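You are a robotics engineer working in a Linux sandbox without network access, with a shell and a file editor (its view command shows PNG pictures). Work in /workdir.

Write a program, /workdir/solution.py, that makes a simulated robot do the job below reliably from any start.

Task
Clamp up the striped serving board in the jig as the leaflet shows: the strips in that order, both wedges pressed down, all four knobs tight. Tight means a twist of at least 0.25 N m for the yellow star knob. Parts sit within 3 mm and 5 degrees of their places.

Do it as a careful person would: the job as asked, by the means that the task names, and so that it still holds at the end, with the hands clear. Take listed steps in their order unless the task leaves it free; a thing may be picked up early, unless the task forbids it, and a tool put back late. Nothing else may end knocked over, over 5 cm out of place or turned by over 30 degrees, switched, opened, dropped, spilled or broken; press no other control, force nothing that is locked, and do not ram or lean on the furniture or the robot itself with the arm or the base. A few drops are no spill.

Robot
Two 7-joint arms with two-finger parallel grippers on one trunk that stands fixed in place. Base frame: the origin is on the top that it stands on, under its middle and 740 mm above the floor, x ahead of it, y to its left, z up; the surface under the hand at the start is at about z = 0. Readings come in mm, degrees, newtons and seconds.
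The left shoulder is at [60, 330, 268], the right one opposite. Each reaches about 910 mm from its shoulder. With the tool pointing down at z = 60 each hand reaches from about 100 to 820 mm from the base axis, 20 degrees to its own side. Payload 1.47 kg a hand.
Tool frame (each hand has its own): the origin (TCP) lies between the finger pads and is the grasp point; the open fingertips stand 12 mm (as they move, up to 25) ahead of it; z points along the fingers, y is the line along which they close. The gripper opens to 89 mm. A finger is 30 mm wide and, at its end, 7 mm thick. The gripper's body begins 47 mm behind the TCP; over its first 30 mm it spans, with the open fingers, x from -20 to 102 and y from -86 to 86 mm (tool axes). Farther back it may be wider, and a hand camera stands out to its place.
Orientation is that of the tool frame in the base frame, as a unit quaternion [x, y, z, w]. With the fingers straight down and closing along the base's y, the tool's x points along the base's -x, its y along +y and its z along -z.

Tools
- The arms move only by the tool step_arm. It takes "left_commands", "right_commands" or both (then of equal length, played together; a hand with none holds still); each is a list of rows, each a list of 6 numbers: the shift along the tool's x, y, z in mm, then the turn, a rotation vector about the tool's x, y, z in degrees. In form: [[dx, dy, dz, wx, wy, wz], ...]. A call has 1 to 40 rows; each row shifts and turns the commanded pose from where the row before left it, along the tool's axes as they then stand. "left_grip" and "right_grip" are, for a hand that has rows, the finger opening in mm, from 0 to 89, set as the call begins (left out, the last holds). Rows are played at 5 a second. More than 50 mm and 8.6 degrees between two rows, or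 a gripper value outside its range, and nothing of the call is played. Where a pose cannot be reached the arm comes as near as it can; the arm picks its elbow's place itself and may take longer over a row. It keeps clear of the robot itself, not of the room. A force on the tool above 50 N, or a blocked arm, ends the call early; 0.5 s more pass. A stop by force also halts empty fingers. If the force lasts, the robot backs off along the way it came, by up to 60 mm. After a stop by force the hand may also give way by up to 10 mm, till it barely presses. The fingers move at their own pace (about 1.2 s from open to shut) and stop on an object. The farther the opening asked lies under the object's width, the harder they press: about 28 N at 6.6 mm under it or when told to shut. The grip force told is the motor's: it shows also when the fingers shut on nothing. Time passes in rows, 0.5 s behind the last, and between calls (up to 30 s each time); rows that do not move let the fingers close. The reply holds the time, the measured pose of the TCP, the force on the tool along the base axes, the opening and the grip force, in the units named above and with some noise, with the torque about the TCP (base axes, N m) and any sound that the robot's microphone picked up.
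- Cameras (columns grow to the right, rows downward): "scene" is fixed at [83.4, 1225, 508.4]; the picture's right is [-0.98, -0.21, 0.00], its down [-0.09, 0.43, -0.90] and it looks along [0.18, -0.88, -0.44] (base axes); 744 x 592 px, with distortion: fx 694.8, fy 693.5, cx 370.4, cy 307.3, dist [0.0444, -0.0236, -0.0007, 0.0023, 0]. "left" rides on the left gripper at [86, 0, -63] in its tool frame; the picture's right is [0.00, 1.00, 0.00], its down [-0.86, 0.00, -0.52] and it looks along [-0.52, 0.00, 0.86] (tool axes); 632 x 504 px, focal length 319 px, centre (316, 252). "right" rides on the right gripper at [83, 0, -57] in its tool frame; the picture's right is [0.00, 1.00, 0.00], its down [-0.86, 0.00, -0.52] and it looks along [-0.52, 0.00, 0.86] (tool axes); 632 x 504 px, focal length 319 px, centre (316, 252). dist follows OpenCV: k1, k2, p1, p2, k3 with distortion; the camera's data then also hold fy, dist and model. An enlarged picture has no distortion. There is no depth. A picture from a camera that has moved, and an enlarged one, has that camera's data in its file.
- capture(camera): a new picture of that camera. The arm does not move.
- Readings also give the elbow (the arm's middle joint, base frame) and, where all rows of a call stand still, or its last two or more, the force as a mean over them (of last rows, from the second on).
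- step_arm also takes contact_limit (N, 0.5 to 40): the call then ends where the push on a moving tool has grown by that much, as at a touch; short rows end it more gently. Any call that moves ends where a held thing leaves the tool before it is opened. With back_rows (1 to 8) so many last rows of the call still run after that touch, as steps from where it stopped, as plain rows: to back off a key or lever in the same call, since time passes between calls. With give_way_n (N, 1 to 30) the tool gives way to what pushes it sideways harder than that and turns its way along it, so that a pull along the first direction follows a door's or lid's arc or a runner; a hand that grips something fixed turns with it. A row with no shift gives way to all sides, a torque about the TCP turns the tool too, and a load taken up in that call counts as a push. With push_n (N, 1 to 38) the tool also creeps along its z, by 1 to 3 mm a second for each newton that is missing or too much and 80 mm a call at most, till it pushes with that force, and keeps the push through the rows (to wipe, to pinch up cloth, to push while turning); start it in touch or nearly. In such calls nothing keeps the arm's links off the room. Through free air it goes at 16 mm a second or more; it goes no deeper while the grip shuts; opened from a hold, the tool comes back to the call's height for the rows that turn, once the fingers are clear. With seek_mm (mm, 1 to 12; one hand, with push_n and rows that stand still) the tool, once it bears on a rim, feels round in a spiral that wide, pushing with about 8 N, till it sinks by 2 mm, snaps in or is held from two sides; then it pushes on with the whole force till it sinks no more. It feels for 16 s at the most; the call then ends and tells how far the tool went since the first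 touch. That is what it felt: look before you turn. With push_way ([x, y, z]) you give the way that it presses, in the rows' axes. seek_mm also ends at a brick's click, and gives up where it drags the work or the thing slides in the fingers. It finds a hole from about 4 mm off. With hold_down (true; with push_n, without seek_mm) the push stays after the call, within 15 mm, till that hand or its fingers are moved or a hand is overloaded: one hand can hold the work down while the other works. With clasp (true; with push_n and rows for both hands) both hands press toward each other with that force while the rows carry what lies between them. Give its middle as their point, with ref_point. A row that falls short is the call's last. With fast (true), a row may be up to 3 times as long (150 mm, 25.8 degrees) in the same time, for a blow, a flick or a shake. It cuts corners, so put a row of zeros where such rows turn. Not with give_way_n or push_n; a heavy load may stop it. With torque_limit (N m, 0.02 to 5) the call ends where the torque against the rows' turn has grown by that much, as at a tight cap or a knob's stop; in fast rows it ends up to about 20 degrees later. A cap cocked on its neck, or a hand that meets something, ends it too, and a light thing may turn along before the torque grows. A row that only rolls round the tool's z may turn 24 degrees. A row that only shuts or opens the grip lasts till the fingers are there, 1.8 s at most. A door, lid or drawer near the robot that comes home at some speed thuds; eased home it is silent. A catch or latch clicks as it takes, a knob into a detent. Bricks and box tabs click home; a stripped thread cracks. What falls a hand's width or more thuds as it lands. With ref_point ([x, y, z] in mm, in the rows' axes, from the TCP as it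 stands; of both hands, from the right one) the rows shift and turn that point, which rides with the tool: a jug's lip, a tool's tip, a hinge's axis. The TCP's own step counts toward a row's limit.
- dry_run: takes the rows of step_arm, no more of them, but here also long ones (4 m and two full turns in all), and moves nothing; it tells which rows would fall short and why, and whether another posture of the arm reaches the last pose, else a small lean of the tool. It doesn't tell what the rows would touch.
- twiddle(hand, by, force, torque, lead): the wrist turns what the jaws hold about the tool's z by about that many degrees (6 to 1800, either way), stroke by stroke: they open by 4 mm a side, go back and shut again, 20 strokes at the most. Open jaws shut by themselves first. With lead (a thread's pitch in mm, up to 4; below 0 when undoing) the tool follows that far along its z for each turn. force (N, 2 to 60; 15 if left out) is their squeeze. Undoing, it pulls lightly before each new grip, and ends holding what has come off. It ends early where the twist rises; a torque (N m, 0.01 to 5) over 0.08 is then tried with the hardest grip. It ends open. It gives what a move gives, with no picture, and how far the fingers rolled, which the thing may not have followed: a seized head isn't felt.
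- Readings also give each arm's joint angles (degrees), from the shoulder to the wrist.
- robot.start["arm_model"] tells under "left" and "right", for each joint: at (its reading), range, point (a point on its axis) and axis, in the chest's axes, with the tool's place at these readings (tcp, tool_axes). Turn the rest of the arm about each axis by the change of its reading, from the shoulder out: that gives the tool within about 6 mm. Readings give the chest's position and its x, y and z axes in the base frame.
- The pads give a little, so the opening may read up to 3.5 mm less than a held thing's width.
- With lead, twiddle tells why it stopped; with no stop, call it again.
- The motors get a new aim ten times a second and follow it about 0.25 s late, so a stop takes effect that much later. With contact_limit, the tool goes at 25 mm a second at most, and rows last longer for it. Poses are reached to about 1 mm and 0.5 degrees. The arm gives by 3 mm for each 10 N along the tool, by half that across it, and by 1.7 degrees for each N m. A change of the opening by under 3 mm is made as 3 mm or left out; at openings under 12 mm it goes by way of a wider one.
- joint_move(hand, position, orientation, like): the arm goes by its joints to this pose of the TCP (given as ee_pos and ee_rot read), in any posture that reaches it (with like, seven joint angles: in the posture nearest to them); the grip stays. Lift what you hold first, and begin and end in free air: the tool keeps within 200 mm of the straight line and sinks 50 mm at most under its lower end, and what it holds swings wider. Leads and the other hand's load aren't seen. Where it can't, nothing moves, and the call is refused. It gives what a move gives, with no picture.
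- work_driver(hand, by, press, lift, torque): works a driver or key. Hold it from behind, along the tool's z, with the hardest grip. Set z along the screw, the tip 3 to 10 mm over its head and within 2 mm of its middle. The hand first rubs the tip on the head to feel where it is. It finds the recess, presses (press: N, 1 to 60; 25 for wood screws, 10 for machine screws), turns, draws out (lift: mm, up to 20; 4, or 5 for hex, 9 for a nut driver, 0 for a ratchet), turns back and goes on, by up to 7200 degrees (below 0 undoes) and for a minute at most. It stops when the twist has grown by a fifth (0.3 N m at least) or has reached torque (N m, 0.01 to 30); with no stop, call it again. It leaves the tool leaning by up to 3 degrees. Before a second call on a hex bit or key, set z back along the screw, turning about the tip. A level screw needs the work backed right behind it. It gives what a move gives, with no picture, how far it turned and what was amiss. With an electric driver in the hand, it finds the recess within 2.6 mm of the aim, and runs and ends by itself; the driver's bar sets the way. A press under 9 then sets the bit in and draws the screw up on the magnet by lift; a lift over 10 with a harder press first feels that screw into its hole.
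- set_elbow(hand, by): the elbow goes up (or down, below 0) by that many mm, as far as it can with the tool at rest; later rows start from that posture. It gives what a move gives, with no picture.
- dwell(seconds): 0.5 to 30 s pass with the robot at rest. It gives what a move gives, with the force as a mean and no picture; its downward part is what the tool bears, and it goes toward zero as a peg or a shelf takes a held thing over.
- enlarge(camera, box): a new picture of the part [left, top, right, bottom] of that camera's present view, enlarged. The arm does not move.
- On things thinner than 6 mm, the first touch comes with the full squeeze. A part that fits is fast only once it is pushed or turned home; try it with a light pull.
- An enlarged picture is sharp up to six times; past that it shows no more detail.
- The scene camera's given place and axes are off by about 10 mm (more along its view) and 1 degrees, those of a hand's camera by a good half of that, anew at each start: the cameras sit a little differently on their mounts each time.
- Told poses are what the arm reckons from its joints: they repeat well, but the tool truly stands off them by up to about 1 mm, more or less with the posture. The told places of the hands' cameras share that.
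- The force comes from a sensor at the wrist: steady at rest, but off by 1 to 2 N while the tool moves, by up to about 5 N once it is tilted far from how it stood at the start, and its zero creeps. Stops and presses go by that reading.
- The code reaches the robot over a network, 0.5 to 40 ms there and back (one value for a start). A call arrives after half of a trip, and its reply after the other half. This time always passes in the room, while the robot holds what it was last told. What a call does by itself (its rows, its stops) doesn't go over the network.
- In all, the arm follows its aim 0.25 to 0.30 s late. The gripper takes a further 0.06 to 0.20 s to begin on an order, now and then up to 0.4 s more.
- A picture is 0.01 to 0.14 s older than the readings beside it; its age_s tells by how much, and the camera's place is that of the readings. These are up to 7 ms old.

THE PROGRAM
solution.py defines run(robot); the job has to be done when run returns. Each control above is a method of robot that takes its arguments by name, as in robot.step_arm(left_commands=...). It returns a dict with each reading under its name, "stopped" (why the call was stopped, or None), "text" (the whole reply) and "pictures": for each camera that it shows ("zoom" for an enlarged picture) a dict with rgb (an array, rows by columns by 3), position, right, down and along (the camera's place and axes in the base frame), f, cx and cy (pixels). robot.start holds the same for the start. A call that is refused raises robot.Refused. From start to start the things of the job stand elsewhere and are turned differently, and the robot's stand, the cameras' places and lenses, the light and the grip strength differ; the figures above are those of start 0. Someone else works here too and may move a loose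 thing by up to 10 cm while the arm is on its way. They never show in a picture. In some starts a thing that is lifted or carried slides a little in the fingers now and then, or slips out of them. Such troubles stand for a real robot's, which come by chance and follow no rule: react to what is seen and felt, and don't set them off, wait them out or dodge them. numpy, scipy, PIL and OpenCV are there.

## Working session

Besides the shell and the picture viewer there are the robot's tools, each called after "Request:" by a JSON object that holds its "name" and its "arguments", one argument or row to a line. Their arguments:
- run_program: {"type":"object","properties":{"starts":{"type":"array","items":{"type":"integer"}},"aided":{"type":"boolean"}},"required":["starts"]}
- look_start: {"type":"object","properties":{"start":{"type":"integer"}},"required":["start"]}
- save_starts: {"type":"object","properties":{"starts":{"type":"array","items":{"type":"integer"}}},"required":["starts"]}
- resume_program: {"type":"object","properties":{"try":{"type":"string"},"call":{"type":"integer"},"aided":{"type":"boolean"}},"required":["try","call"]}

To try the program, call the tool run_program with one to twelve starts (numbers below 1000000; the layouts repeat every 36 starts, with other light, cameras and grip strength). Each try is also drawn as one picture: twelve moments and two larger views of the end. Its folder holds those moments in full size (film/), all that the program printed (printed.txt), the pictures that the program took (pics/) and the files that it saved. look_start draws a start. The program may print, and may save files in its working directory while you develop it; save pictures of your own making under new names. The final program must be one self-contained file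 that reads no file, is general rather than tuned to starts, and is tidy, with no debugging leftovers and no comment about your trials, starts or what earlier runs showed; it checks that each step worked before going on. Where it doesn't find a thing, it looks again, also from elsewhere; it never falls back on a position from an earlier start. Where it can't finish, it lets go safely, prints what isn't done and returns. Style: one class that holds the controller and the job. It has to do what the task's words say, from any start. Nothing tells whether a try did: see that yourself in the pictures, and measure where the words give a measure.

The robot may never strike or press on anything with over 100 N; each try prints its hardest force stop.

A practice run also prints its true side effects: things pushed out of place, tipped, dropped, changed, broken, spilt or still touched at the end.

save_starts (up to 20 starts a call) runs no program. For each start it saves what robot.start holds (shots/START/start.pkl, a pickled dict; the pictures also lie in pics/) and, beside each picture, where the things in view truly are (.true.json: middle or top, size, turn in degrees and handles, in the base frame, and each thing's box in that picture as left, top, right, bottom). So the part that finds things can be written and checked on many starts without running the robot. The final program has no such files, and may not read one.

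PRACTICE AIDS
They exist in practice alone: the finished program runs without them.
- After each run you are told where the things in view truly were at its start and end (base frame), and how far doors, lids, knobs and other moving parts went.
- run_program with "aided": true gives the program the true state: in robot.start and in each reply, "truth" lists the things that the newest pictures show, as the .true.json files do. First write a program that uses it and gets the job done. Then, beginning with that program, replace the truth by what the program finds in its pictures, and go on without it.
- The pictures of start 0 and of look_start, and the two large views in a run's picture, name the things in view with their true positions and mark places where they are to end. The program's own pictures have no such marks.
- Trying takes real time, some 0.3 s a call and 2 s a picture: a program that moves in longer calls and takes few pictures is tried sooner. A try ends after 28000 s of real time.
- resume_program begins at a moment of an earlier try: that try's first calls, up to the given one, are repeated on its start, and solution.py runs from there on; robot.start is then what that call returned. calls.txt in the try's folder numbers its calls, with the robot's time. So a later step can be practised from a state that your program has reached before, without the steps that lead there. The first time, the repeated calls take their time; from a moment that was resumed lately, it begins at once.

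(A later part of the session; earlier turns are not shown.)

```bash
cd /workdir; sed -n 400,700p src/g_job.py
```

```text
                for _, frame in self.heap_choices(kind, view, (x, y), 200)[:1]:
                    self.inspect(Record(kind=kind, frame=frame))

    def search(self, kinds):
        """Looks round the table till all parts of these kinds are listed."""
        for part in list(self.loose):
            if (self.surplus(part.kind) > 0 and part.distance > 0
                    and family(part.kind) in map(family, self.missing(kinds))):
                self.inspect(part)
        for x, ys in ((130, (200, -200, 0, 450, -450)), (400, (400, -400, 0))):
            for y in ys:
                if self.missing(kinds):
                    self.scan(x, self.jig[1, 3] + y, kinds)

    def survey(self):
        for self.hand in HANDS:
            self.rise(max(380 - self.tool()[2, 3], 1))
        for self.hand in HANDS[::-1]:
            self.travel(self.parking(self.hand))
        views, calibrated = self.find_jig(), []
        beyond = carried(shift(y=self.jig[1, 3]), BEYOND)
        self.room = self.room[:1] + beyond
        for hand in sorted(HANDS, key=lambda hand: hand != self.hand):
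            self.use(hand)
            side = 1 if hand == "left" else -1
            own = [self.look_over(330, self.jig[1, 3] + side * 330, 440, stay=True)]
            own += [view for view in views if view.hand == hand]
            self.calibrate(own)
            calibrated += own
            foot = find_leaflet(calibrated, self.jig)
            if foot is not None:
                self.room = leaflet_boxes(foot) + beyond
            for view in own:
                self.notice(view)
        self.search(KINDS)

    def inspect(self, part):
        """Looks closely at a loose part, from two sides unless it is plain how it lies."""
        points = moved(part.frame, np.vstack([corners(box) for box in part.kind.boxes]))
        if not any(lies_as(part.kind, part.frame, rest) for rest in part.kind.rests):
            points[:, 2] = np.maximum(points[:, 2], BOARD + 2)
        kinds, views = [kind for kind in KINDS if family(kind) == family(part.kind)], []
        while len(views) < 2:
            views.append(self.look_at(points, 140 + part.kind.size.max() / 2, part, views, bool(views)))
            outline = project(views[-1], moved(part.frame, part.kind.points))
            fit = best_fit([(part.kind, part.frame)] + [
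                (kind, frame) for kind in kinds for frame in guesses(kind, views[-1], outline)],
                views, self.covers(part))
            plain = fit.score > 0.8 and any(lies_as(fit.kind, fit.frame, rest) for rest in fit.kind.rests)
            if plain and fit.kind.long:
                break
        self.forget(part)
        if not plain:
            choices = [choice for kind in self.missing(kinds)
                       for choice in self.heap_choices(kind, views[0], part.frame[:2, 3], 70)]
            aslant = best_fit(choices + [(fit.kind, fit.frame)], views, self.covers(), ASLANT)
            if aslant.score > fit.score + 0.08 and (
                    aslant.kind.long or clearance(aslant.frame, aslant.kind.boxes, self.covers())[0] < 4):
                fit = aslant
        if fit.score > 0.6:
            fit.distance = 0
            self.loose.append(fit)
        self.notice(views[-1])

    def check(self, kind, goal, slack):
        """Sees that a part of this kind is at its place in the jig, and lists it."""
        points = moved(self.jig @ goal, np.vstack([corners(box) for box in kind.boxes]))
        points[:, 2] = max(points[:, 2].max(), BOARD) + 2
        views = []
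        while len(views) < 3:
            views.append(self.look_at(points, 260, unlike=views))
            if not self.track_jig(views[-1]):
                self.refind_jig()
            fit = fit_part(kind, self.jig @ goal, views[-1:], self.covers(), 6)
            miss = abs(untwist(inv(self.jig @ goal) @ fit.frame))
            if fit.agreement > 0.6 and (miss < (3, slack, 3, 3, 3, slack)).all():
                self.placed.append(Record(kind=kind, frame=self.jig @ goal))
                return
        raise RuntimeError(f"the {kind.name} isn't in its place")

    # ------------------------------------------------------------ planning a part's way

    def pick_costs(self, hand, part, frame):
        """The costs of a part's grasps; close by the robot, those that it may just allow count too."""
        own = part.kind.grasps.cost + self.blame(hand, frame @ part.kind.grasps.frame)
        costs = np.full(len(own), np.inf)
        for less, toll in ((0, 0), (5, 8), (12, 14))[:3 if frame[0, 3] < 260 else 1]:
            if costs.min() > toll:
                obstacles = self.obstacles(part, hand, margin=SELF_MARGIN - less)
                costs = np.minimum(costs, grasp_costs(self.arms[hand], part.kind, frame, obstacles,
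                                                      own + toll, 7))
        return costs

    def place_costs(self, hand, part, goal, costs):
        """For each of the kind's twins, the costs of its grasps with the part set into the jig."""
        kind, obstacles = part.kind, self.obstacles(part, hand)
        if kind is KNOB:
            angle = self.stroke_range(hand, goal[:2, 3])[1]
            upright = (kind.grasps.frame[:, 2, 2] < -0.999) & (angle >= 108)
            costs = np.where(upright, costs + (288 - angle) / 100, np.inf)
        if kind is OAK:
            ahead = -inv(kind.grasps.frame)[:, 0, 3]
            costs = costs + abs(ahead - 45) / 45
        return np.array([grasp_costs(self.arms[hand], kind, frame, obstacles,
                                     costs + self.blame(hand, frame @ kind.grasps.frame), 5)
                         for frame in self.jig @ goal @ np.array(kind.twins)])

    def direct_plan(self, part, frame, goal):
        """The best way for one hand to take a part that lies at frame to its goal."""
        plans = []
        for hand in HANDS:
            costs = self.place_costs(hand, part, goal, self.pick_costs(hand, part, frame))
            twin, grasp = np.unravel_index(costs.argmin(), costs.shape)
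            plans.append(Record(part=part, hand=hand, grasp=grasp, twin=part.kind.twins[twin],
                                cost=costs.min() + 0.6 * (hand != self.hand)))
        return min(plans, key=lambda plan: plan.cost)

    def free_spots(self, part, rest):
        """Frames on the table where a part could lie with room round it, handy ones first."""
        places = product(range(160, 521, 30), self.jig[1, 3] + np.arange(-540, 541, 30))
        turns = np.array([turn(z=yaw) @ rest for yaw in range(0, 360, 30)])
        frames = np.concatenate([shift(x, y) @ turns for x, y in places])
        room = clearance(frames, part.kind.boxes, self.covers(part, margin=SELF_MARGIN))
        costs = norm(frames[:, :2, 3] - (330, self.jig[1, 3] / 2), axis=1) / 8 - np.minimum(room, 45)
        spots = []
        for k in np.argsort(costs):
            if room[k] > 20 and all(np.dot(apart(frames[k], spot), (1, 1.5)) > 100 for spot in spots):
                spots.append(frames[k])
                if len(spots) == 20:
                    break
        return spots

    def relay_plan(self, part, goal, rest):
        """The best way to lay a part down elsewhere in this rest, with an eye to its goal."""
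        best = Record(cost=np.inf)
        picks = {hand: self.pick_costs(hand, part, part.frame) for hand in HANDS}
        obstacles = {hand: self.obstacles(part, hand) for hand in HANDS}
        for spot in self.free_spots(part, rest):
            ways = [(grasp_costs(self.arms[hand], part.kind, spot @ twin, obstacles[hand], picks[hand], 7),
                     hand, twin) for hand, twin in product(HANDS, part.kind.twins)]
            costs, hand, twin = min(ways, key=lambda way: way[0].min())
            if costs.min() < best.cost - 4:
                cost = costs.min() + min(self.direct_plan(part, spot, goal).cost, 20) + 3
                if cost < best.cost:
                    best = Record(part=part, hand=hand, grasp=costs.argmin(), spot=spot @ twin, cost=cost)
            if best.cost < 9:
                break
        return best

    def aside_plan(self, part):
        """The best way just to take a part up; a bar by its end, which leaves room for a hand-over."""
        toll = 4 * (abs(part.kind.grasps.frame[:, 0, 3]) < 55) * part.kind.long
        costs = np.array([self.pick_costs(hand, part, part.frame) + toll for hand in HANDS])
        hand, grasp = np.unravel_index(costs.argmin(), costs.shape)
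        return Record(part=part, hand=HANDS[hand], grasp=grasp, cost=costs.min() + 30)

    def plan(self, kind, goal):
        """What to do next to get a part of this kind to its goal; one on top of things goes first."""
        parts = [part for part in self.loose if part.kind is kind]
        parts = [part for part in parts
                 if not any(lies_as(kind, part.frame, rest) for rest in kind.rests)] or parts
        if not parts:
            raise RuntimeError(f"no {kind.name} is to be seen")
        plans = [self.direct_plan(part, part.frame, goal) for part in parts]
        best = min(plans, key=lambda plan: plan.cost - (plan.part.distance == 0))
        unsure = [plan for plan in plans if plan.part.distance > 0]
        if best.cost < 7 or unsure:
            return best if best.cost < 7 else min(unsure, key=lambda plan: plan.cost)
        neighbours = [other for other in self.loose if other.kind in PARTS and any(
            clearance(part.frame, kind.boxes, carried(other.frame, other.kind.boxes))[0] < 25
            for part in parts)]
        for rest in kind.rests[:1 if kind.long else None]:
            best = cheapest([best] + [self.relay_plan(part, goal, rest) for part in parts])
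            if np.isfinite(best.cost):
                return best
        return cheapest([best] + [self.aside_plan(part) for part in neighbours])

    # ------------------------------------------------------------ handling parts

    def take(self, part, number):
        """Shuts the fingers on a part with one of its kind's grasps, after a last look."""
        kind = part.kind
        grasp, width = kind.grasps.frame[number], kind.grasps.width[number]
        room = clearance(withdrawn(part.frame @ grasp, 8), hand_boxes(width + 7),
                         self.obstacles(part, margin=0))[0]
        self.grip(width + 7 + 2 * np.clip(room - 3, 0, 5))
        self.travel(withdrawn(part.frame @ grasp, 55))
        view = self.look()
        fit = fit_part(kind, part.frame, [view], self.covers(part), 6, (4, 4, 0.3, 0.2, 0.2, 4))
        part.distance = np.inf
        if fit.agreement < 0.55 or max(apart(fit.frame, part.frame)) > 5:
            raise RuntimeError(f"the {kind.name} isn't where it was seen")
        self.reach(withdrawn(part.frame @ grasp, 40))
        if self.feel(part.frame @ grasp, 6, 25) > 3:
            raise RuntimeError("the fingers met something")
        self.grip(width - 8)
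        felt = self.reading("opening") + 0.15
        if kind in STRIPS and abs(kind.size[1:].sum() - width - felt) < min(abs(width - felt), 1):
            part.frame, part.distance = part.frame @ turn(x=90), 0
            raise RuntimeError(f"the {kind.name} lies on another face than it seemed to")
        if abs(width - felt) > 2.5:
            raise RuntimeError(f"the fingers didn't shut on the {kind.name}")
        if kind in STRIPS + (OAK,) and not self.loads and sharpest_step(part.frame, self.look()) > max(
                0.4, 1.5 * sharpest_step(part.frame, view)):
            raise RuntimeError(f"the {kind.name} has moved along its length")
        offset = untwist(inv(self.tool()) @ part.frame @ grasp) * (1, 0, 1, 0, 1, 0)
        self.forget(part)
        self.loads[self.hand] = Record(kind=kind, width=width, held=twist(offset) @ inv(grasp))

    def lift(self):
        """Takes the load up, and a little aside first if it lies close by the robot's stand."""
        frames = np.array([shift(*way) @ self.tool() for way in ring(15, range(0, 360, 45), 8)])
        frames = [raised(self.tool(), 8), *frames[clearance(frames, self.body(), self.covers()) > 3]]
        stand = stand_boxes([arm.point[0] for arm in self.arms.values()], 0)
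        best = frames[np.minimum(clearance(raised(frames, 30), self.body(), stand), 12).argmax()]
        self.reach(best, raised(best, 47), exact=False)

    def release(self, spare, height=60):
        """Opens the fingers by this much and takes them away from the load."""
        self.grip(self.loads.pop(self.hand).width + spare)
        self.reach(withdrawn(self.tool(), height), exact=False)

    def put_down(self, spot):
        target, kind = spot @ inv(self.load.held), self.load.kind
        self.travel(raised(target, 55))
        if self.feel(raised(target, -5), 5, 25) > 22:
            raise RuntimeError("something lies in the way")
        self.loose.append(Record(kind=kind, frame=spot, distance=np.inf))
        self.release(12)

    def put_aside(self):
        """Lays the load on a free spot, its usual way up if the grasp allows that."""
        load = self.load
        for rest in load.kind.rests:
            spots = np.reshape([spot @ twin for spot in self.free_spots(load, rest)
                                for twin in load.kind.twins], (-1, 4, 4))
            tools = raised(spots @ inv(load.held), 8)
            costs = (self.pose_costs(self.hand, tools, hand_boxes(load.width + 12), 3)
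                     + np.where(tools[:, 2, 2] < -0.55, 1 + tools[:, 2, 2], np.inf))
            if np.isfinite(costs).any():
                return self.put_down(spots[costs.argmin()])
        raise RuntimeError(f"there is nowhere to put the {load.kind.name}")

    def drag(self, part):
        """Draws a part that the fingers can't get round into the open, with their tips on its top."""
        others, boxes = self.covers(part, margin=SELF_MARGIN), part.kind.boxes
        ways = np.concatenate([ring(length, range(0, 360, 20), 0) for length in (30, 55)])
        rooms = np.array([clearance([shift(*way * share) @ part.frame for share in np.arange(7) / 6],
                                    boxes, others) for way in ways])
        free = rooms.min(1) > min(rooms[0, 0] - 1, 4)
        way = ways[np.argmax(np.where(free, np.minimum(rooms[:, -1], 24), -99)
                             - abs(ways @ part.frame[:3, 1]) / 20)]
        x, y, _ = part.frame[:3, 3]
        top = shift(x, y, moved(part.frame, part.kind.points)[:, 2].max() + fingertip(0))
        start = self.go_to_any([shift(*share * way) @ top @ downward(yaw) for share in (0, 0.1)
                                for yaw in range(0, 360, 30)], 0, 8)
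        part.distance = np.inf
        if abs(self.feel(raised(start, -6), 2, 14) - 6) < 5:
            self.play([STILL] * 3, push_n=5)
            self.move(shift(*way) @ self.tool(), step=4, push_n=5)
            part.frame = shift(*way) @ part.frame
        self.rise(60)

    def hand_over(self):
        """Passes a bar that lay on its side to the other hand, which grips its other two faces."""
        giver, taker, load, kind = self.hand, other_hand(self.hand), self.load, self.load.kind
        lean = turn(x=-45 * np.sign(self.arms[giver].point[0][1]))
        tools = np.array([shift(380, 0, 250) @ turn(z=yaw) @ lean @ downward(camera)
                          @ shift(*-load.held[:3, 3]) for yaw in (0, -25, 25) for camera in (0, 180)])
        usual = kind.rests[0] @ np.array(kind.twins)[:, None] @ kind.grasps.frame
        grasps = np.where(usual[..., 2, 2].min(0) < -0.95, kind.grasps.cost, np.inf)
        obstacles, body = self.obstacles(hand=taker), grown(hand_boxes(load.width + 20), 30)
        costs = np.array([
            grasp_costs(self.arms[taker], kind, tool @ load.held, obstacles + carried(tool, body),
                        grasps + cost + self.blame(taker, tool @ load.held @ kind.grasps.frame), 17)
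            for tool, cost in zip(tools, self.pose_costs(giver, tools, self.body(), 20))])
        if np.isinf(costs.min()):
            raise RuntimeError(f"the {kind.name} can't be handed over")
        meeting, grasp = np.unravel_index(costs.argmin(), costs.shape)
        self.travel(tools[meeting])
        load.frame, self.hand = self.tool() @ load.held, taker
        self.take(load, grasp)
        self.hand = giver
        self.release(20)
        self.use(taker)

    def fetch(self, kind, goal):
        """Brings a part over its goal in the jig; returns the goal turned as the part is held."""
        for _ in range(16):
            if not any(part.kind is kind for part in self.loose):
                self.search([kind])
            plan = self.plan(kind, goal)
            part = plan.part
            if np.isfinite(plan.cost):
                self.use(plan.hand)
            if part.distance > 0:
                self.inspect(part)
                continue
            if np.isinf(plan.cost):
                self.drag(part)
                continue
```

```bash
cd /workdir; sed -n 700,960p src/g_job.py; cat dev/hook.py
```

```text
                continue
            self.take(part, plan.grasp)
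            self.lift()
            if hasattr(plan, "twin"):
                self.hover(raised(goal @ plan.twin @ inv(self.load.held), 70))
                return goal @ plan.twin
            if hasattr(plan, "spot"):
                self.put_down(plan.spot)
                continue
            if part.kind.long and abs(self.load.held[1, 2]) > 0.7:
                self.hand_over()
            self.put_aside()
        raise RuntimeError(f"the {kind.name} couldn't be brought to the jig")

    def lower(self, goal, offset, start, depth):
        """Lowers the load from this height at an offset from its goal; how high it catches.

        A bar that catches at one end hardly pushes back but twists in the fingers.
        """
        target = self.jig @ shift(*offset) @ goal @ inv(self.load.held)
        self.reach(raised(target, start))
        self.play([STILL] * 2)
        torque, mouth = self.reading("torque"), depth - 6
        height = self.feel(raised(target, mouth), 5, start) + mouth
        self.play([STILL] * 2)
        if height > mouth + 1.5 or norm(self.reading("torque") - torque) > 0.15:
            return height
        return self.feel(raised(target, -4), 5, start) - 4

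    def insert(self, goal, depth, offsets):
        """Lowers the load into a seat of this depth; where it catches, tries beside it.

        If it stops a little high everywhere, it has slid down in the fingers.
        """
        start, tried = depth + 8, []
        for offset in [(0, 0), *offsets]:
            height = self.lower(goal, offset, start, depth)
            if height < depth / 4:
                return
            tried.append((height, tuple(offset)))
            start = max(height, depth) + 5
            self.rise(start - height)
            if len(tried) > 2 and min(tried)[0] < 7:
                break
        height, offset = min(tried)
        if height > 7 or self.lower(goal, offset, start, depth) > 7:
            raise RuntimeError(f"the {self.load.kind.name} doesn't go in")

    def recover(self):
        """Gets the hands clear and empty after something went wrong, and looks for lost parts."""
        if not self.load:
            self.grip(self.reading("opening") + 8)
        self.move(withdrawn(self.tool(), np.clip(150 - self.tool()[2, 3], 30, 150)))
        x, y = self.tool()[:2, 3]
        for hand in sorted(self.loads, key=lambda hand: hand != self.hand):
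            self.use(hand)
            self.put_aside()
        if self.jig is not None:
            self.scan(np.clip(x, 130, 500), np.clip(y, self.jig[1, 3] - 500, self.jig[1, 3] + 500), PARTS)
            self.search(PARTS)

    # ------------------------------------------------------------ the steps of the job

    def lay_strip(self, number):
        """Sets a strip down with room for a finger, then pushes it against the others."""
        kind = STRIPS[number]
        width = kind.size[1]
        back = FENCE - sum(strip.size[1] for strip in STRIPS[:number + 1])
        goal = shift(0, back + width / 2, FLOOR + kind.size[2] / 2)
        spot = shift(y=-18) @ goal
        strip = next((part for part in self.loose if part.kind is kind and any(
            np.less(apart(self.jig @ goal, part.frame @ twin), (21, 4)).all() for twin in kind.twins)), None)
        if not strip:
            self.insert(self.fetch(kind, spot), 12, ALONG_RAILS)
            self.release(5)
        tips, thickness = (BOARD - 6.5, 7.2) if number == len(STRIPS) - 1 else (FLOOR + 4, 13.3)
        behind = self.jig @ shift(0, back - 22 - thickness, tips + fingertip(0))
        self.forget(strip)
        behind = self.go_to_any([behind @ downward(yaw) for yaw in (0, 180)], 0, 55)
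        if self.feel(behind, 5, 30) > 3:
            raise RuntimeError("there is no room behind the strip")
        toward = self.jig[:3, 1]
        for _ in range(3):
            gap = self.feel(shift(*26 * toward) @ behind, 7, 30) - 4
            self.reach(shift(*-5 * toward) @ self.tool())
            if gap < 1.5:
                break
        self.rise(60)
        self.check(kind, goal, 2.5)

    def lay_pressure_bar(self):
        back = FENCE - sum(strip.size[1] for strip in STRIPS)
        goal = shift(0, back - 10, FLOOR + 12)
        self.insert(self.fetch(PRESSURE_BAR, shift(y=-6) @ goal), 12, ALONG_RAILS)
        self.reach(raised(self.tool(), 2))
        self.feel(shift(*10 * self.jig[:3, 1]) @ self.tool(), 8, 12)
        self.release(12)
        self.check(PRESSURE_BAR, goal, 2.5)

    def set_wedge(self, x):
        goal = shift(x, -78.5, 58)
        self.insert(self.fetch(WEDGE, shift(0, -1, 4) @ goal), 30, ROUND_GUIDE)
        self.release(10)
        self.check(WEDGE, raised(goal, 1), 5)

    def press_wedge(self, x):
        top = self.jig @ shift(x, -78.5, 88 + fingertip(0))
        top = self.go_to_any([top @ downward(yaw) for yaw in range(0, 360, 90)], 0, 25)
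        self.feel(raised(top, -4), 6, 30)
        self.play([STILL] * 8, push_n=36)
        height = self.tool()[2, 3] - top[2, 3]
        self.play([[0, 0, -7, 0, 0, 0]] * 5)
        if height > 2:
            raise RuntimeError("the wedge doesn't go down")

    def lay_oak_bar(self, x):
        goal = shift(x, 0, BOARD + 9) @ turn(z=90)
        self.insert(self.fetch(OAK, goal), 28, ROUND_STUD)
        self.release(12)
        self.check(OAK, goal, 3)

    def stroke_range(self, hand, stud):
        """The first tool pose and the angle of the longest stroke that a hand has at a stud."""
        arm = self.arms[hand]
        frames = np.array([shift(*stud) @ downward(yaw) for yaw in range(0, 360, 18)])
        tools = raised(self.jig @ frames, BOARD + 48)
        joints, costs = inverse(arm, tools)
        room = clearance(tools, hand_boxes(54), self.surroundings(hand, SELF_MARGIN))
        free = (costs < 4) & (abs(joints[:, 6]) < 160) & (room > 8)
        order = np.argsort(joints[:, 6] * (arm.axis[6] @ arm.tool[:3, 2]))
        best = max((run[free[run]] for run in np.split(order, np.flatnonzero(~free[order]))), key=len)
        return (frames[best[0]], 36 * ((len(best) - 1) // 2)) if len(best) else (None, 0)

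    def roll(self, angle, **options):
        count = max(int(np.ceil(abs(angle) / 24)), 1)
        return self.play([[0, 0, 0, 0, 0, float(angle / count)]] * count, **options)

    def start_knob(self, stud):
        """Seats a knob on a stud and turns it till a light pull shows that the thread holds."""
        self.fetch(KNOB, shift(*stud, STUD_TOP + 11))
        for x, y in [(0, 0), *ROUND_STUD]:
            first, angle = self.stroke_range(self.hand, stud)
            middle = self.load.held[:3, 3]
            seat = shift(x, y, STUD_TOP + 11) @ first @ shift(*-middle)
            self.travel(raised(self.jig @ seat, 12))
            self.feel(raised(self.jig @ seat, -5), 4, 17)
            self.roll(angle, push_n=5, ref_point=middle.tolist())
            if not self.play([[0, 0, -1, 0, 0, 0]] * 8, contact_limit=4):
                break
            self.hover(raised(inv(self.jig) @ self.tool(), 60))
        else:
            raise RuntimeError("the knob's thread doesn't catch")
        self.grip(self.loads.pop(self.hand).width + 10)
        self.knobs[stud] = Record(hand=self.hand, turned=angle, offset=np.zeros(3))
        self.placed.append(Record(kind=KNOB, frame=self.jig @ shift(*stud, STUD_TOP + 7)))

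    def round_knob(self, stud, share):
        """Sets the open fingers round a knob, this share into the stroke; returns the stroke's angle."""
        knob = self.knobs[stud]
        first, angle = self.stroke_range(knob.hand, stud)
        middle = max(STUD_TOP + 10 - PITCH * knob.turned / 360, BOARD + 29)
        frame = shift(*knob.offset) @ raised(first, middle + fingertip(35.5)) @ turn(z=share * angle)
        if self.hand == knob.hand and norm((self.tool() - self.jig @ frame)[:3, 3]) < 8:
            rolled = (untwist(inv(self.jig @ first) @ self.tool())[5] + 30) % 360 - 30
            self.roll(share * angle - rolled)
            self.reach(self.jig @ frame)
        else:
            self.use(knob.hand)
            self.hover(raised(frame, 70))
            self.grip(46)
            self.reach(raised(self.jig @ frame, 28))
            if self.feel(self.jig @ frame, 6, 28) > 3:
                raise RuntimeError("the fingers met something")
        return angle

    def run_down(self, stud, limit=None):
        """Turns a knob down its stud, by so many degrees in all or till it meets the bar."""
        knob = self.knobs[stud]
        for _ in range(24):
            if limit and knob.turned >= limit:
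                return self.rise(50)
            angle = self.round_knob(stud, 0)
            angle = min(angle, limit - knob.turned) if limit else angle
            self.grip(26)
            if abs(self.reading("opening") - 36) > 2.5:
                raise RuntimeError("the fingers didn't shut on the knob")
            start = inv(self.jig) @ self.tool()
            knob.offset += start[:3, 1] * (start[:2, 1] @ (start[:2, 3] - stud - knob.offset[:2]))
            free = self.roll(angle, push_n=3, torque_limit=0.15)
            knob.turned += angle if free else untwist(inv(self.jig @ start) @ self.tool())[5] % 360
            self.grip(46)
            if not free and knob.turned > 1500:
                return self.rise(50)
        raise RuntimeError("the knob doesn't come down")

    def tighten(self, stud):
        for _ in range(6):
            angle = self.round_knob(stud, 0.5)
            if "torque asked" in self.call("twiddle", hand=self.hand, by=min(angle / 2, 108), force=40,
                                           torque=0.4, lead=PITCH):
                return self.rise(50)
        raise RuntimeError("the knob doesn't get tight")

    def attempt(self, name, step, *arguments):
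        """Does a step, and tidies up and tries again where it goes wrong; false if it stays undone."""
        for setbacks in range(10):
            try:
                if setbacks:
                    self.recover()
                step(*arguments)
                return True
            except RuntimeError as trouble:
                print(f"{name}: {trouble}.")
                self.setbacks.append((self.hand, self.aim))
        return False

    def finish(self):
        """Lets go of whatever is held, on top of what lies under it if need be, and stands back."""
        for self.hand in sorted(HANDS, key=lambda hand: hand != self.hand):
            if self.load:
                self.feel(raised(self.tool(), -self.tool()[2, 3]), 4, 120)
                self.release(12)
            self.travel(self.parking(self.hand))

    def steps(self):
        return ([("Finding the jig and the parts", self.survey)]
                + [(f"Laying strip {k + 1}", self.lay_strip, k) for k in range(len(STRIPS))]
                + [("Laying the pressure bar", self.lay_pressure_bar)]
                + [("Setting a wedge", self.set_wedge, x) for x in GUIDES]
                + [("Pressing a wedge", self.press_wedge, x) for x in GUIDES]
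                + [("Laying an oak bar", self.lay_oak_bar, x) for x in (-96, 96)]
                + [step for x in (-96, 96) for step in (
                    ("Starting a knob", self.start_knob, (x, -108)),
                    ("Running a knob down", self.run_down, (x, -108), 1400),
                    ("Starting a knob", self.start_knob, (x, 108)),
                    ("Running a knob down", self.run_down, (x, 108)),
                    ("Running a knob down", self.run_down, (x, -108)))]
                + [("Pressing a wedge again", self.press_wedge, x) for x in GUIDES]
                + [("Tightening a knob", self.tighten, stud) for stud in STUDS * 2])

    def work(self):
        steps = self.steps()
        while steps and self.attempt(*steps[0]):
            steps.pop(0)
        if steps:
            print("Not done:", "; ".join(step[0].lower() for step in steps))
        self.attempt("Standing back", self.finish)


def run(robot):
    BoardClamper(robot).work()


# ---- development hook (not part of the final program)
import pickle, time, sys, os, traceback, builtins
np.set_printoptions(suppress=True, precision=1, linewidth=200)
_log = open('log.txt', 'w'); _n = [0, 0]; _t0 = time.time()
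def L(*a): builtins.print(*a, file=_log, flush=True)
def print(*a): builtins.print(*a); L('##', *a)
def _who():
    f = sys._getframe(2); out = []
    while f and len(out) < 12:
        if f.f_code.co_name in BoardClamper.__dict__ and f.f_code.co_name not in ('play', 'call', 'work', 'attempt', 'move'): out.append(f.f_code.co_name)
        f = f.f_back
    return '<'.join(out[:4])
_call = BoardClamper.call
def call(self, control, **k):
    _n[0] += 1; who = _who(); h = self.hand; err = None
    try: out = _call(self, control, **k)
    except RuntimeError as e: err = e; out = None; L(_n[0], 'EXC', e)
    r = self.state
    if out == 'refused': L(_n[0], 'REFUSED', control, who, k.get('position')); return out
    S = self.state; rows = k.get(h + '_commands', [])
    opts = {a: b for a, b in k.items() if not a.endswith('_commands') and a not in ('camera', 'hand', 'orientation', 'like', 'position', 'ref_point')}
    if control != 'capture':
        extra = ' | '.join(l for l in r['text'].split('\n') if not l.startswith(('left_', 'right_', 'chest', 'time_s', 'left joints', 'right joints', 'stopped', 'stops so')))
        L(_n[0], '%.0f/%.0f' % (S['time_s'], time.time() - _t0), h[0], control[:4], who, len(rows), opts or '', 'p', S[h + '_ee_pos'], 'F', S[h + '_contact_force'], 'T%.2f,%.2f,%.2f' % tuple(S[h + '_torque']), 'o', S[h + '_opening'], 'q', np.int32(S[h + '_joint angles']), (r.get('stopped') or '')[:110], extra[:250])
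    if err: raise err
    return out
BoardClamper.call = call
_look = BoardClamper.look
def look(self):
    v = _look(self); _n[1] += 1; v.n = _n[0]; os.makedirs('v', exist_ok=True)
    L(_n[0], 'LOOK', sys._getframe(1).f_code.co_name, sys._getframe(2).f_code.co_name)
    cv2.imwrite('v/%04d.png' % v.n, v.rgb[..., ::-1])
    lite = lambda P: [(KINDS.index(p.kind), p.frame) for p in P]
    pickle.dump(dict(tool=v.tool, mount=self.arms[self.hand].mount, told=v.told, joints=v.joints, zeros=self.arms[self.hand].zeros, hand=self.hand, opening=v.opening, jig=self.jig, loose=lite(self.loose), placed=lite(self.placed),
                     load=self.load and (KINDS.index(self.load.kind), self.load.held), who=sys._getframe(1).f_code.co_name + '<' + sys._getframe(2).f_code.co_name, truth=self.state.get('truth')), open('v/%04d.pkl' % v.n, 'wb'))
    return v
BoardClamper.look = look
_fit = fit_part
def fit_part(kind, frame, *a, **k):
    f = _fit(kind, frame, *a, **k); who = sys._getframe(1).f_code.co_name
    if who in ('take', 'check'): L('   fit', who, kind.name, '%.2f %.2f' % (f.score, f.agreement), untwist(inv(frame) @ f.frame))
    return f
_sh = sharpest_step
def sharpest_step(*a):
    r = _sh(*a); L('   step %.2f' % r); return r
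def _wrap(name, show):
    old = getattr(BoardClamper, name)
    def new(self, *a, **k):
        j = self.jig; r = old(self, *a, **k); L('  ', name, show(self, r, j, *a)); return r
    setattr(BoardClamper, name, new)
_ls = lambda s: ' '.join('%s(%.0f,%.0f,%.0f)' % (p.kind.name[:4] * (p.kind is not STAND) or 'STND', *p.frame[:3, 3]) for p in s.loose)
_wrap('track_jig', lambda s, r, j, *a: (r, untwist(inv(j) @ s.jig)[[0, 1, 5]]))
_wrap('calibrate', lambda s, r, j, *a: (untwist(s.arms[s.hand].mount), untwist(s.jig)[[0, 1, 5]], s.arms[s.hand].zeros * 10))
_wrap('survey', lambda s, r, j, *a: (_ls(s), [k.name for k in s.missing(KINDS)], untwist(s.room[0][0] @ shift(-100, 0, -152.5) @ turn(y=-24))))
_wrap('inspect', lambda s, r, j, *a: _ls(s))
_wrap('take', lambda s, r, j, *a: untwist(s.load.held))
_wrap('feel', lambda s, r, j, *a: '%.1f' % r)
_wrap('plan', lambda s, r, j, *a: (r.part.kind.name, r.part.frame[:3, 3], r.hand, round(float(r.cost), 1), 'direct' if hasattr(r, 'twin') else r.spot[:3, 3] if hasattr(r, 'spot') else 'aside', untwist(r.part.kind.grasps.frame[r.grasp])))
_att = BoardClamper.attempt
def attempt(self, name, step, *a):
    L('==== %s %s call %d' % (name, a, _n[0]))
    lite = lambda P: [dict(vars(p), kind=KINDS.index(p.kind)) for p in P]
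    pickle.dump(dict(start=self.robot.start, hand=self.hand, jig=self.jig, arms=self.arms, room=self.room, loose=lite(self.loose), placed=lite(self.placed), k=self._k, knobs=self.knobs, n=_n[0], setbacks=self.setbacks), open('state_%d.pkl' % _n[0], 'wb'))
    self._k += 1
    if STOP is not None and self._k > STOP: raise SystemExit
    return _att(self, name, step, *a)
BoardClamper.attempt = attempt
def run(robot):
    class R:
        def __getattr__(s, n): return getattr(robot, n)
        def dry_run(s, **k):
            _n[0] += 1; r = robot.dry_run(**k); L(_n[0], 'dry', r['text'][:330].replace('\n', ' ')); return r
    r = R(); st = None
    if RESUME.endswith('.pkl'):
        st = pickle.load(open(RESUME, 'rb')); r.start = st['start']; _n[0] = int(RESUME.split('_')[-1][:-4])
    c = BoardClamper(r); c._k = 0
    if st:
        c.state.update(robot.start); c._k = st['k']
        for a in ('hand', 'jig', 'arms', 'room', 'knobs', 'setbacks'): setattr(c, a, st.get(a, getattr(c, a)))
        for h in st.get('mounts', ()): c.arms[h].mount = st['mounts'][h]
        for a in ('loose', 'placed'): setattr(c, a, [Record(**dict(p, kind=KINDS[p['kind']])) for p in st[a]])
        steps = c.steps()[st['k']:]; c.steps = lambda: steps
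    try: c.work()
    except SystemExit: pass
    except Exception: print(traceback.format_exc())
    L('END', time.time() - _t0)
if INJECT:
    _rng = np.random.default_rng(INJECT); _due = [None]; _take = BoardClamper.take; _call2 = BoardClamper.call
    def take(self, part, number):
        _take(self, part, number)
        if len(self.loads) == 1 and _rng.random() < 0.4: _due[0] = int(_rng.integers(1, 4))
    def call(self, control, **k):
        if _due[0] is not None and control != 'capture':
            _due[0] -= 1
            if _due[0] < 0 and self.load and self.tool()[2, 3] < 190:
                _due[0] = None; w = self.loads.pop(self.hand).width
                _call2(self, 'step_arm', **{self.hand + '_commands': [STILL], self.hand + '_grip': w + 6.0})
                raise RuntimeError('INJECTED drop')
            if not self.load: _due[0] = None
        return _call2(self, control, **k)
    BoardClamper.take = take; BoardClamper.call = call
```

```bash
cd /workdir; echo ------; cat /tmp/t4.py; echo -----; cat dev/off.py; cat dev/ed.py; cat dev/lg.sh; cat dev/sv.py; cat dev/t_yaw.py
```

```text
------
exec(open('/workdir/dev/sv.py').read().split("if __name__")[0])
def hole(frame,view):
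    eye=moved(inv(frame),view.camera[:3,3]); top=11*np.sign(eye[2])
    a=np.arange(0,360,45)
    g=[sample(view.rgb,project(view,moved(frame,ring(r,a,top)))[None])[0][:,:2].mean(1) for r in (2.2,7)]
    return g[0].mean()/np.median(g[1]), (g[0]<0.6*np.median(g[1])).mean()
def test(run,ns,F):
    V=[logged(run,n) for n in ns]; d=V[0][1]; views=[v for v,_ in V]
    out=[]
    for g in (F, F@shift(z=8)@turn(y=180)):
        f=fit_part(KNOB,g,views,[],6,ASLANT)
        out.append('%.2f z%.1f '%(f.score,f.frame[2,3])+' '.join('%.2f/%.2f'%hole(f.frame,v) for v in views))
    print(run[-11:],ns,' || '.join(out))
test('/workdir/runs/032_start15',(591,593),shift(440.6,-220,64.6)@turn(z=120)@turn(y=180))
for run in sorted(glob.glob('/workdir/runs/032_start*'))+sorted(glob.glob('/workdir/runs/029_start*')):
    P=[(int(f[-8:-4]),pickle.load(open(f,'rb'))) for f in sorted(glob.glob(run+'/v/*.pkl'))]
    k=0
    for (n0,a),(n1,b),(n2,c) in zip(P,P[1:],P[2:]):
        if 'inspect' in a['who'] and 'inspect' in b['who'] and c['who'].startswith('take'):
            Fs=[T for kk,T in c['loose'] if KINDS[kk] is KNOB and norm(T[:2,3]-c['tool'][:2,3])<20 and T[2,3]<20]
            if Fs and k<1: test(run,(n0,n1),Fs[0]); k+=1
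-----
"""offline helpers: exec the source pieces, load saved views"""
import glob,pickle,sys,time,numpy as np
np.set_printoptions(suppress=True,precision=2,linewidth=170)
SRC=''.join(open(f).read() for f in sorted(glob.glob('/workdir/src/[a-z]_*.py')))
exec(compile(SRC,'solution_src','exec'),globals())
TK={'cherry strip':CHERRY,'narrow maple strip':NARROW,'walnut strip':WALNUT,'wide maple strip':WIDE,'oak clamping bar':OAK,'pressure bar':PRESSURE_BAR,'wedge':WEDGE,'yellow star knob':KNOB,'wedge stand':STAND}
def true_pose(t):
    k=TK[t['name']]; c=np.array(t['centre']); a=t['yaw']
    if k is OAK: a+=90
    if k is PRESSURE_BAR: c=c-[0,0,10]
    T=shift(*c)@turn(z=a)@turn(x=t['tilt'] if k is WEDGE else 0)
    if k in (CHERRY,NARROW,WALNUT,WIDE) and T[2,3]==13: T[2,3]=12.5
    return T
def truth_of(V):
    th={}
    for v in V:
        for t in v['truth'] or []: th[(t['name'],tuple(t['centre']))]=t
    return list(th.values())
STARTS=(4,6,11,13,15,16,24,27,32,34)
def load(s): return pickle.load(open(f'/workdir/runs/008_start{s}/views.pkl','rb'))
def calibrated(s):
    """views with mounts fitted on all of a start's pictures"""
    C=pickle.load(open('/workdir/dev/mounts.pkl','rb')); V=load(s); out=[]; jig=None
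    for h in HANDS:
        vs=[make_view(v['pic'],v['tool'],C[s,h],v['opening']) for v in V if v['hand']==h]
        jig,m,n=fit_screws(vs,C[s,h,'jig'],C[s,h],6)
        for w,v in zip(vs,[v for v in V if v['hand']==h]): w.tag=v['tag']; w.hand=h
        out+=vs
    return out,jig,truth_of(V)
import json
def layout(s):
    th={}
    for f in glob.glob(f'/workdir/shots/{s%36}/**/*.true.json',recursive=True):
        j=json.load(open(f)); j=j if isinstance(j,list) else j.get('things',j)
        for t in j: th[(t['name'],tuple(t['centre']))]=t
    return list(th.values())
def draw(v,fits,scale=2,covers=[]):
    im=cv2.resize(v.rgb[...,::-1],None,fx=scale,fy=scale,interpolation=cv2.INTER_CUBIC)
    for k,T in fits:
        p,n,_=silhouette(k,T,v,box_planes(own_hand(v)+covers))
        for u in (project(v,p)+.5)*scale-.5: cv2.circle(im,tuple(int(round(x*16)) for x in u),16,(255,255,0),-1,cv2.LINE_AA,4)
    return im
def sub(f,old,new,n=1):
    f='/workdir/src/'+f+'.py' if '/' not in f else f
    s=open(f).read(); assert old in s,(f,old[:60]); open(f,'w').write(s.replace(old,new) if n==0 else s.replace(old,new,n))
def between(f,a,b,new):
    f='/workdir/src/'+f+'.py' if '/' not in f else f
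    s=open(f).read(); i=s.index(a); j=s.index(b,i); open(f,'w').write(s[:i]+new+s[j:])
#!/bin/bash
# lg.sh run from to [all]
F='reach<travel\|LOOK'; [ -n "$4" ] && F='zzzz'
sed -n "$2,$3p" /workdir/runs/$1/log.txt | grep -v "$F" | sed 's/step //; s/stopped in row/SR/; s/the force on the tool changed by as much as was asked.*/TOUCH/; s/; the commanded pose is now the measured one//; s/  */ /g; s/, /,/g; s/_limit//; s/\(\.[0-9]\)[0-9]\{3,\}/\1/g' | cut -c1-${W:-230}
"""sv.py run out cols scale n... : logged views with the model drawn in"""
exec(open('/workdir/dev/off.py').read())
def logged(run,n):
    d=pickle.load(open(f'{run}/v/{n:04d}.pkl','rb')); rgb=cv2.imread(f'{run}/v/{n:04d}.png')[...,::-1].copy()
    return make_view(dict(rgb=rgb,f=319.2,cx=316,cy=252),d['tool'],d['mount'],d['opening']),d
if __name__=='__main__':
    run,out,cols,sc=sys.argv[1],sys.argv[2],int(sys.argv[3]),float(sys.argv[4]); ims=[]
    ns=[int(a) for a in sys.argv[5:]] or sorted(int(f[-8:-4]) for f in glob.glob(run+'/v/*.pkl'))
    for n in ns:
        v,d=logged(run,n); P=[(KINDS[k],T) for k,T in d['loose']+d['placed']]
        if d['load']: P.append((KINDS[d['load'][0]],v.tool@d['load'][1]))
        im=draw(v,P,2)
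        if d['jig'] is not None:
            for u in (project(v,moved(d['jig'],SCREWS))+.5)*2-.5: cv2.circle(im,tuple(int(x) for x in np.clip(u,-99,9999)),3,(255,0,255),-1)
        im=cv2.resize(im,None,fx=sc/2,fy=sc/2,interpolation=cv2.INTER_AREA); cv2.putText(im,f"{n} {d['who']}",(4,14),0,.5,(255,0,255)); ims.append(im)
    while len(ims)%cols: ims.append(ims[0]*0)
    cv2.imwrite(out,np.vstack([np.hstack(ims[i:i+cols]) for i in range(0,len(ims),cols)]))
"""t_yaw.py run : per stud, true knob yaw changes round each tightening step"""
exec(open('/workdir/dev/off.py').read())
import re
for d in sorted(glob.glob('/workdir/runs/%s_start*'%sys.argv[1])):
    ev={s:[] for s in STUDS}; last={}; stud=None; on=False
    for l in open(d+'/log.txt'):
        if l.startswith('==== Pressing a wedge again'): on=True
        m=re.match(r'==== Tight.*\(\((-?\d+), (-?\d+)\)',l)
        if m: stud=(int(m[1]),int(m[2])); ev[stud].append('|')
        if ' twid ' in l: ev[stud].append('f%.0f%s'%(float(re.search(r'rolled: ([-\d.]+)',l)[1]),'T'*('torque asked' in l)))
        m=re.match(r'(\d+) LOOK',l)
        if m and on:
            v=pickle.load(open(d+'/v/%04d.pkl'%int(m[1]),'rb'))
            for s in STUDS:
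                for t in v['truth'] or []:
                    if 'knob' in t['name'] and norm(np.array(t['centre'])-moved(v['jig'],(*s,82)))<12:
                        if s in last and abs((t['yaw']-last[s]+180)%360-180)>1: ev[s].append('[%.0f]'%((last[s]-t['yaw']+60)%360-60))
                        if s not in last: ev[s].append('.')
                        last[s]=t['yaw']
    print(d[-7:],'   '.join(' '.join(e) for e in ev.values()))
```

```bash
cd /workdir; ls runs | tail -20; grep -n "##\|====" runs/032_start15*/log.txt | tail -40
```

```text
028_start0
028_start1
029_start1
029_start13
029_start2
029_start3
029_start34
029_start5
029_start7
029_start8
030_start13
031_start13
032_start10
032_start12
032_start14
032_start15
032_start17
032_start18
032_start19
032_start9
1:==== Finding the jig and the parts () call 0
85:==== Laying strip 1 (0,) call 80
132:==== Laying strip 2 (1,) call 111
180:==== Laying strip 3 (2,) call 143
227:==== Laying strip 4 (3,) call 174
274:==== Laying strip 5 (4,) call 205
326:==== Laying strip 6 (5,) call 241
374:==== Laying strip 7 (6,) call 273
425:==== Laying the pressure bar () call 308
464:==== Setting a wedge (-50,) call 334
505:==== Setting a wedge (50,) call 363
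535:## Setting a wedge: the part slipped out of the fingers.
614:==== Pressing a wedge (-50,) call 445
621:==== Pressing a wedge (50,) call 450
629:==== Laying an oak bar (-96,) call 456
670:==== Laying an oak bar (96,) call 483
712:==== Starting a knob ((-96, -108),) call 510
755:==== Running a knob down ((-96, -108), 1400) call 544
777:==== Starting a knob ((-96, 108),) call 565
804:## Starting a knob: the part slipped out of the fingers.
837:==== Running a knob down ((-96, 108),) call 609
847:## Running a knob down: the fingers didn't shut on the knob.
861:## Running a knob down: the fingers didn't shut on the knob.
875:## Running a knob down: the fingers didn't shut on the knob.
889:## Running a knob down: the fingers didn't shut on the knob.
903:## Running a knob down: the fingers didn't shut on the knob.
917:## Running a knob down: the fingers didn't shut on the knob.
931:## Running a knob down: the fingers didn't shut on the knob.
945:## Running a knob down: the fingers didn't shut on the knob.
959:## Running a knob down: the fingers didn't shut on the knob.
973:## Running a knob down: the fingers didn't shut on the knob.
974:## Not done: running a knob down; running a knob down; starting a knob; running a knob down; starting a knob; running a knob down; running a knob down; pressing a wedge again; pressing a wedge again; tightening a knob; tightening a knob; tightening a knob; tightening a knob; tightening a knob; tightening a knob; tightening a knob; tightening a knob
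975:==== Standing back () call 715
```

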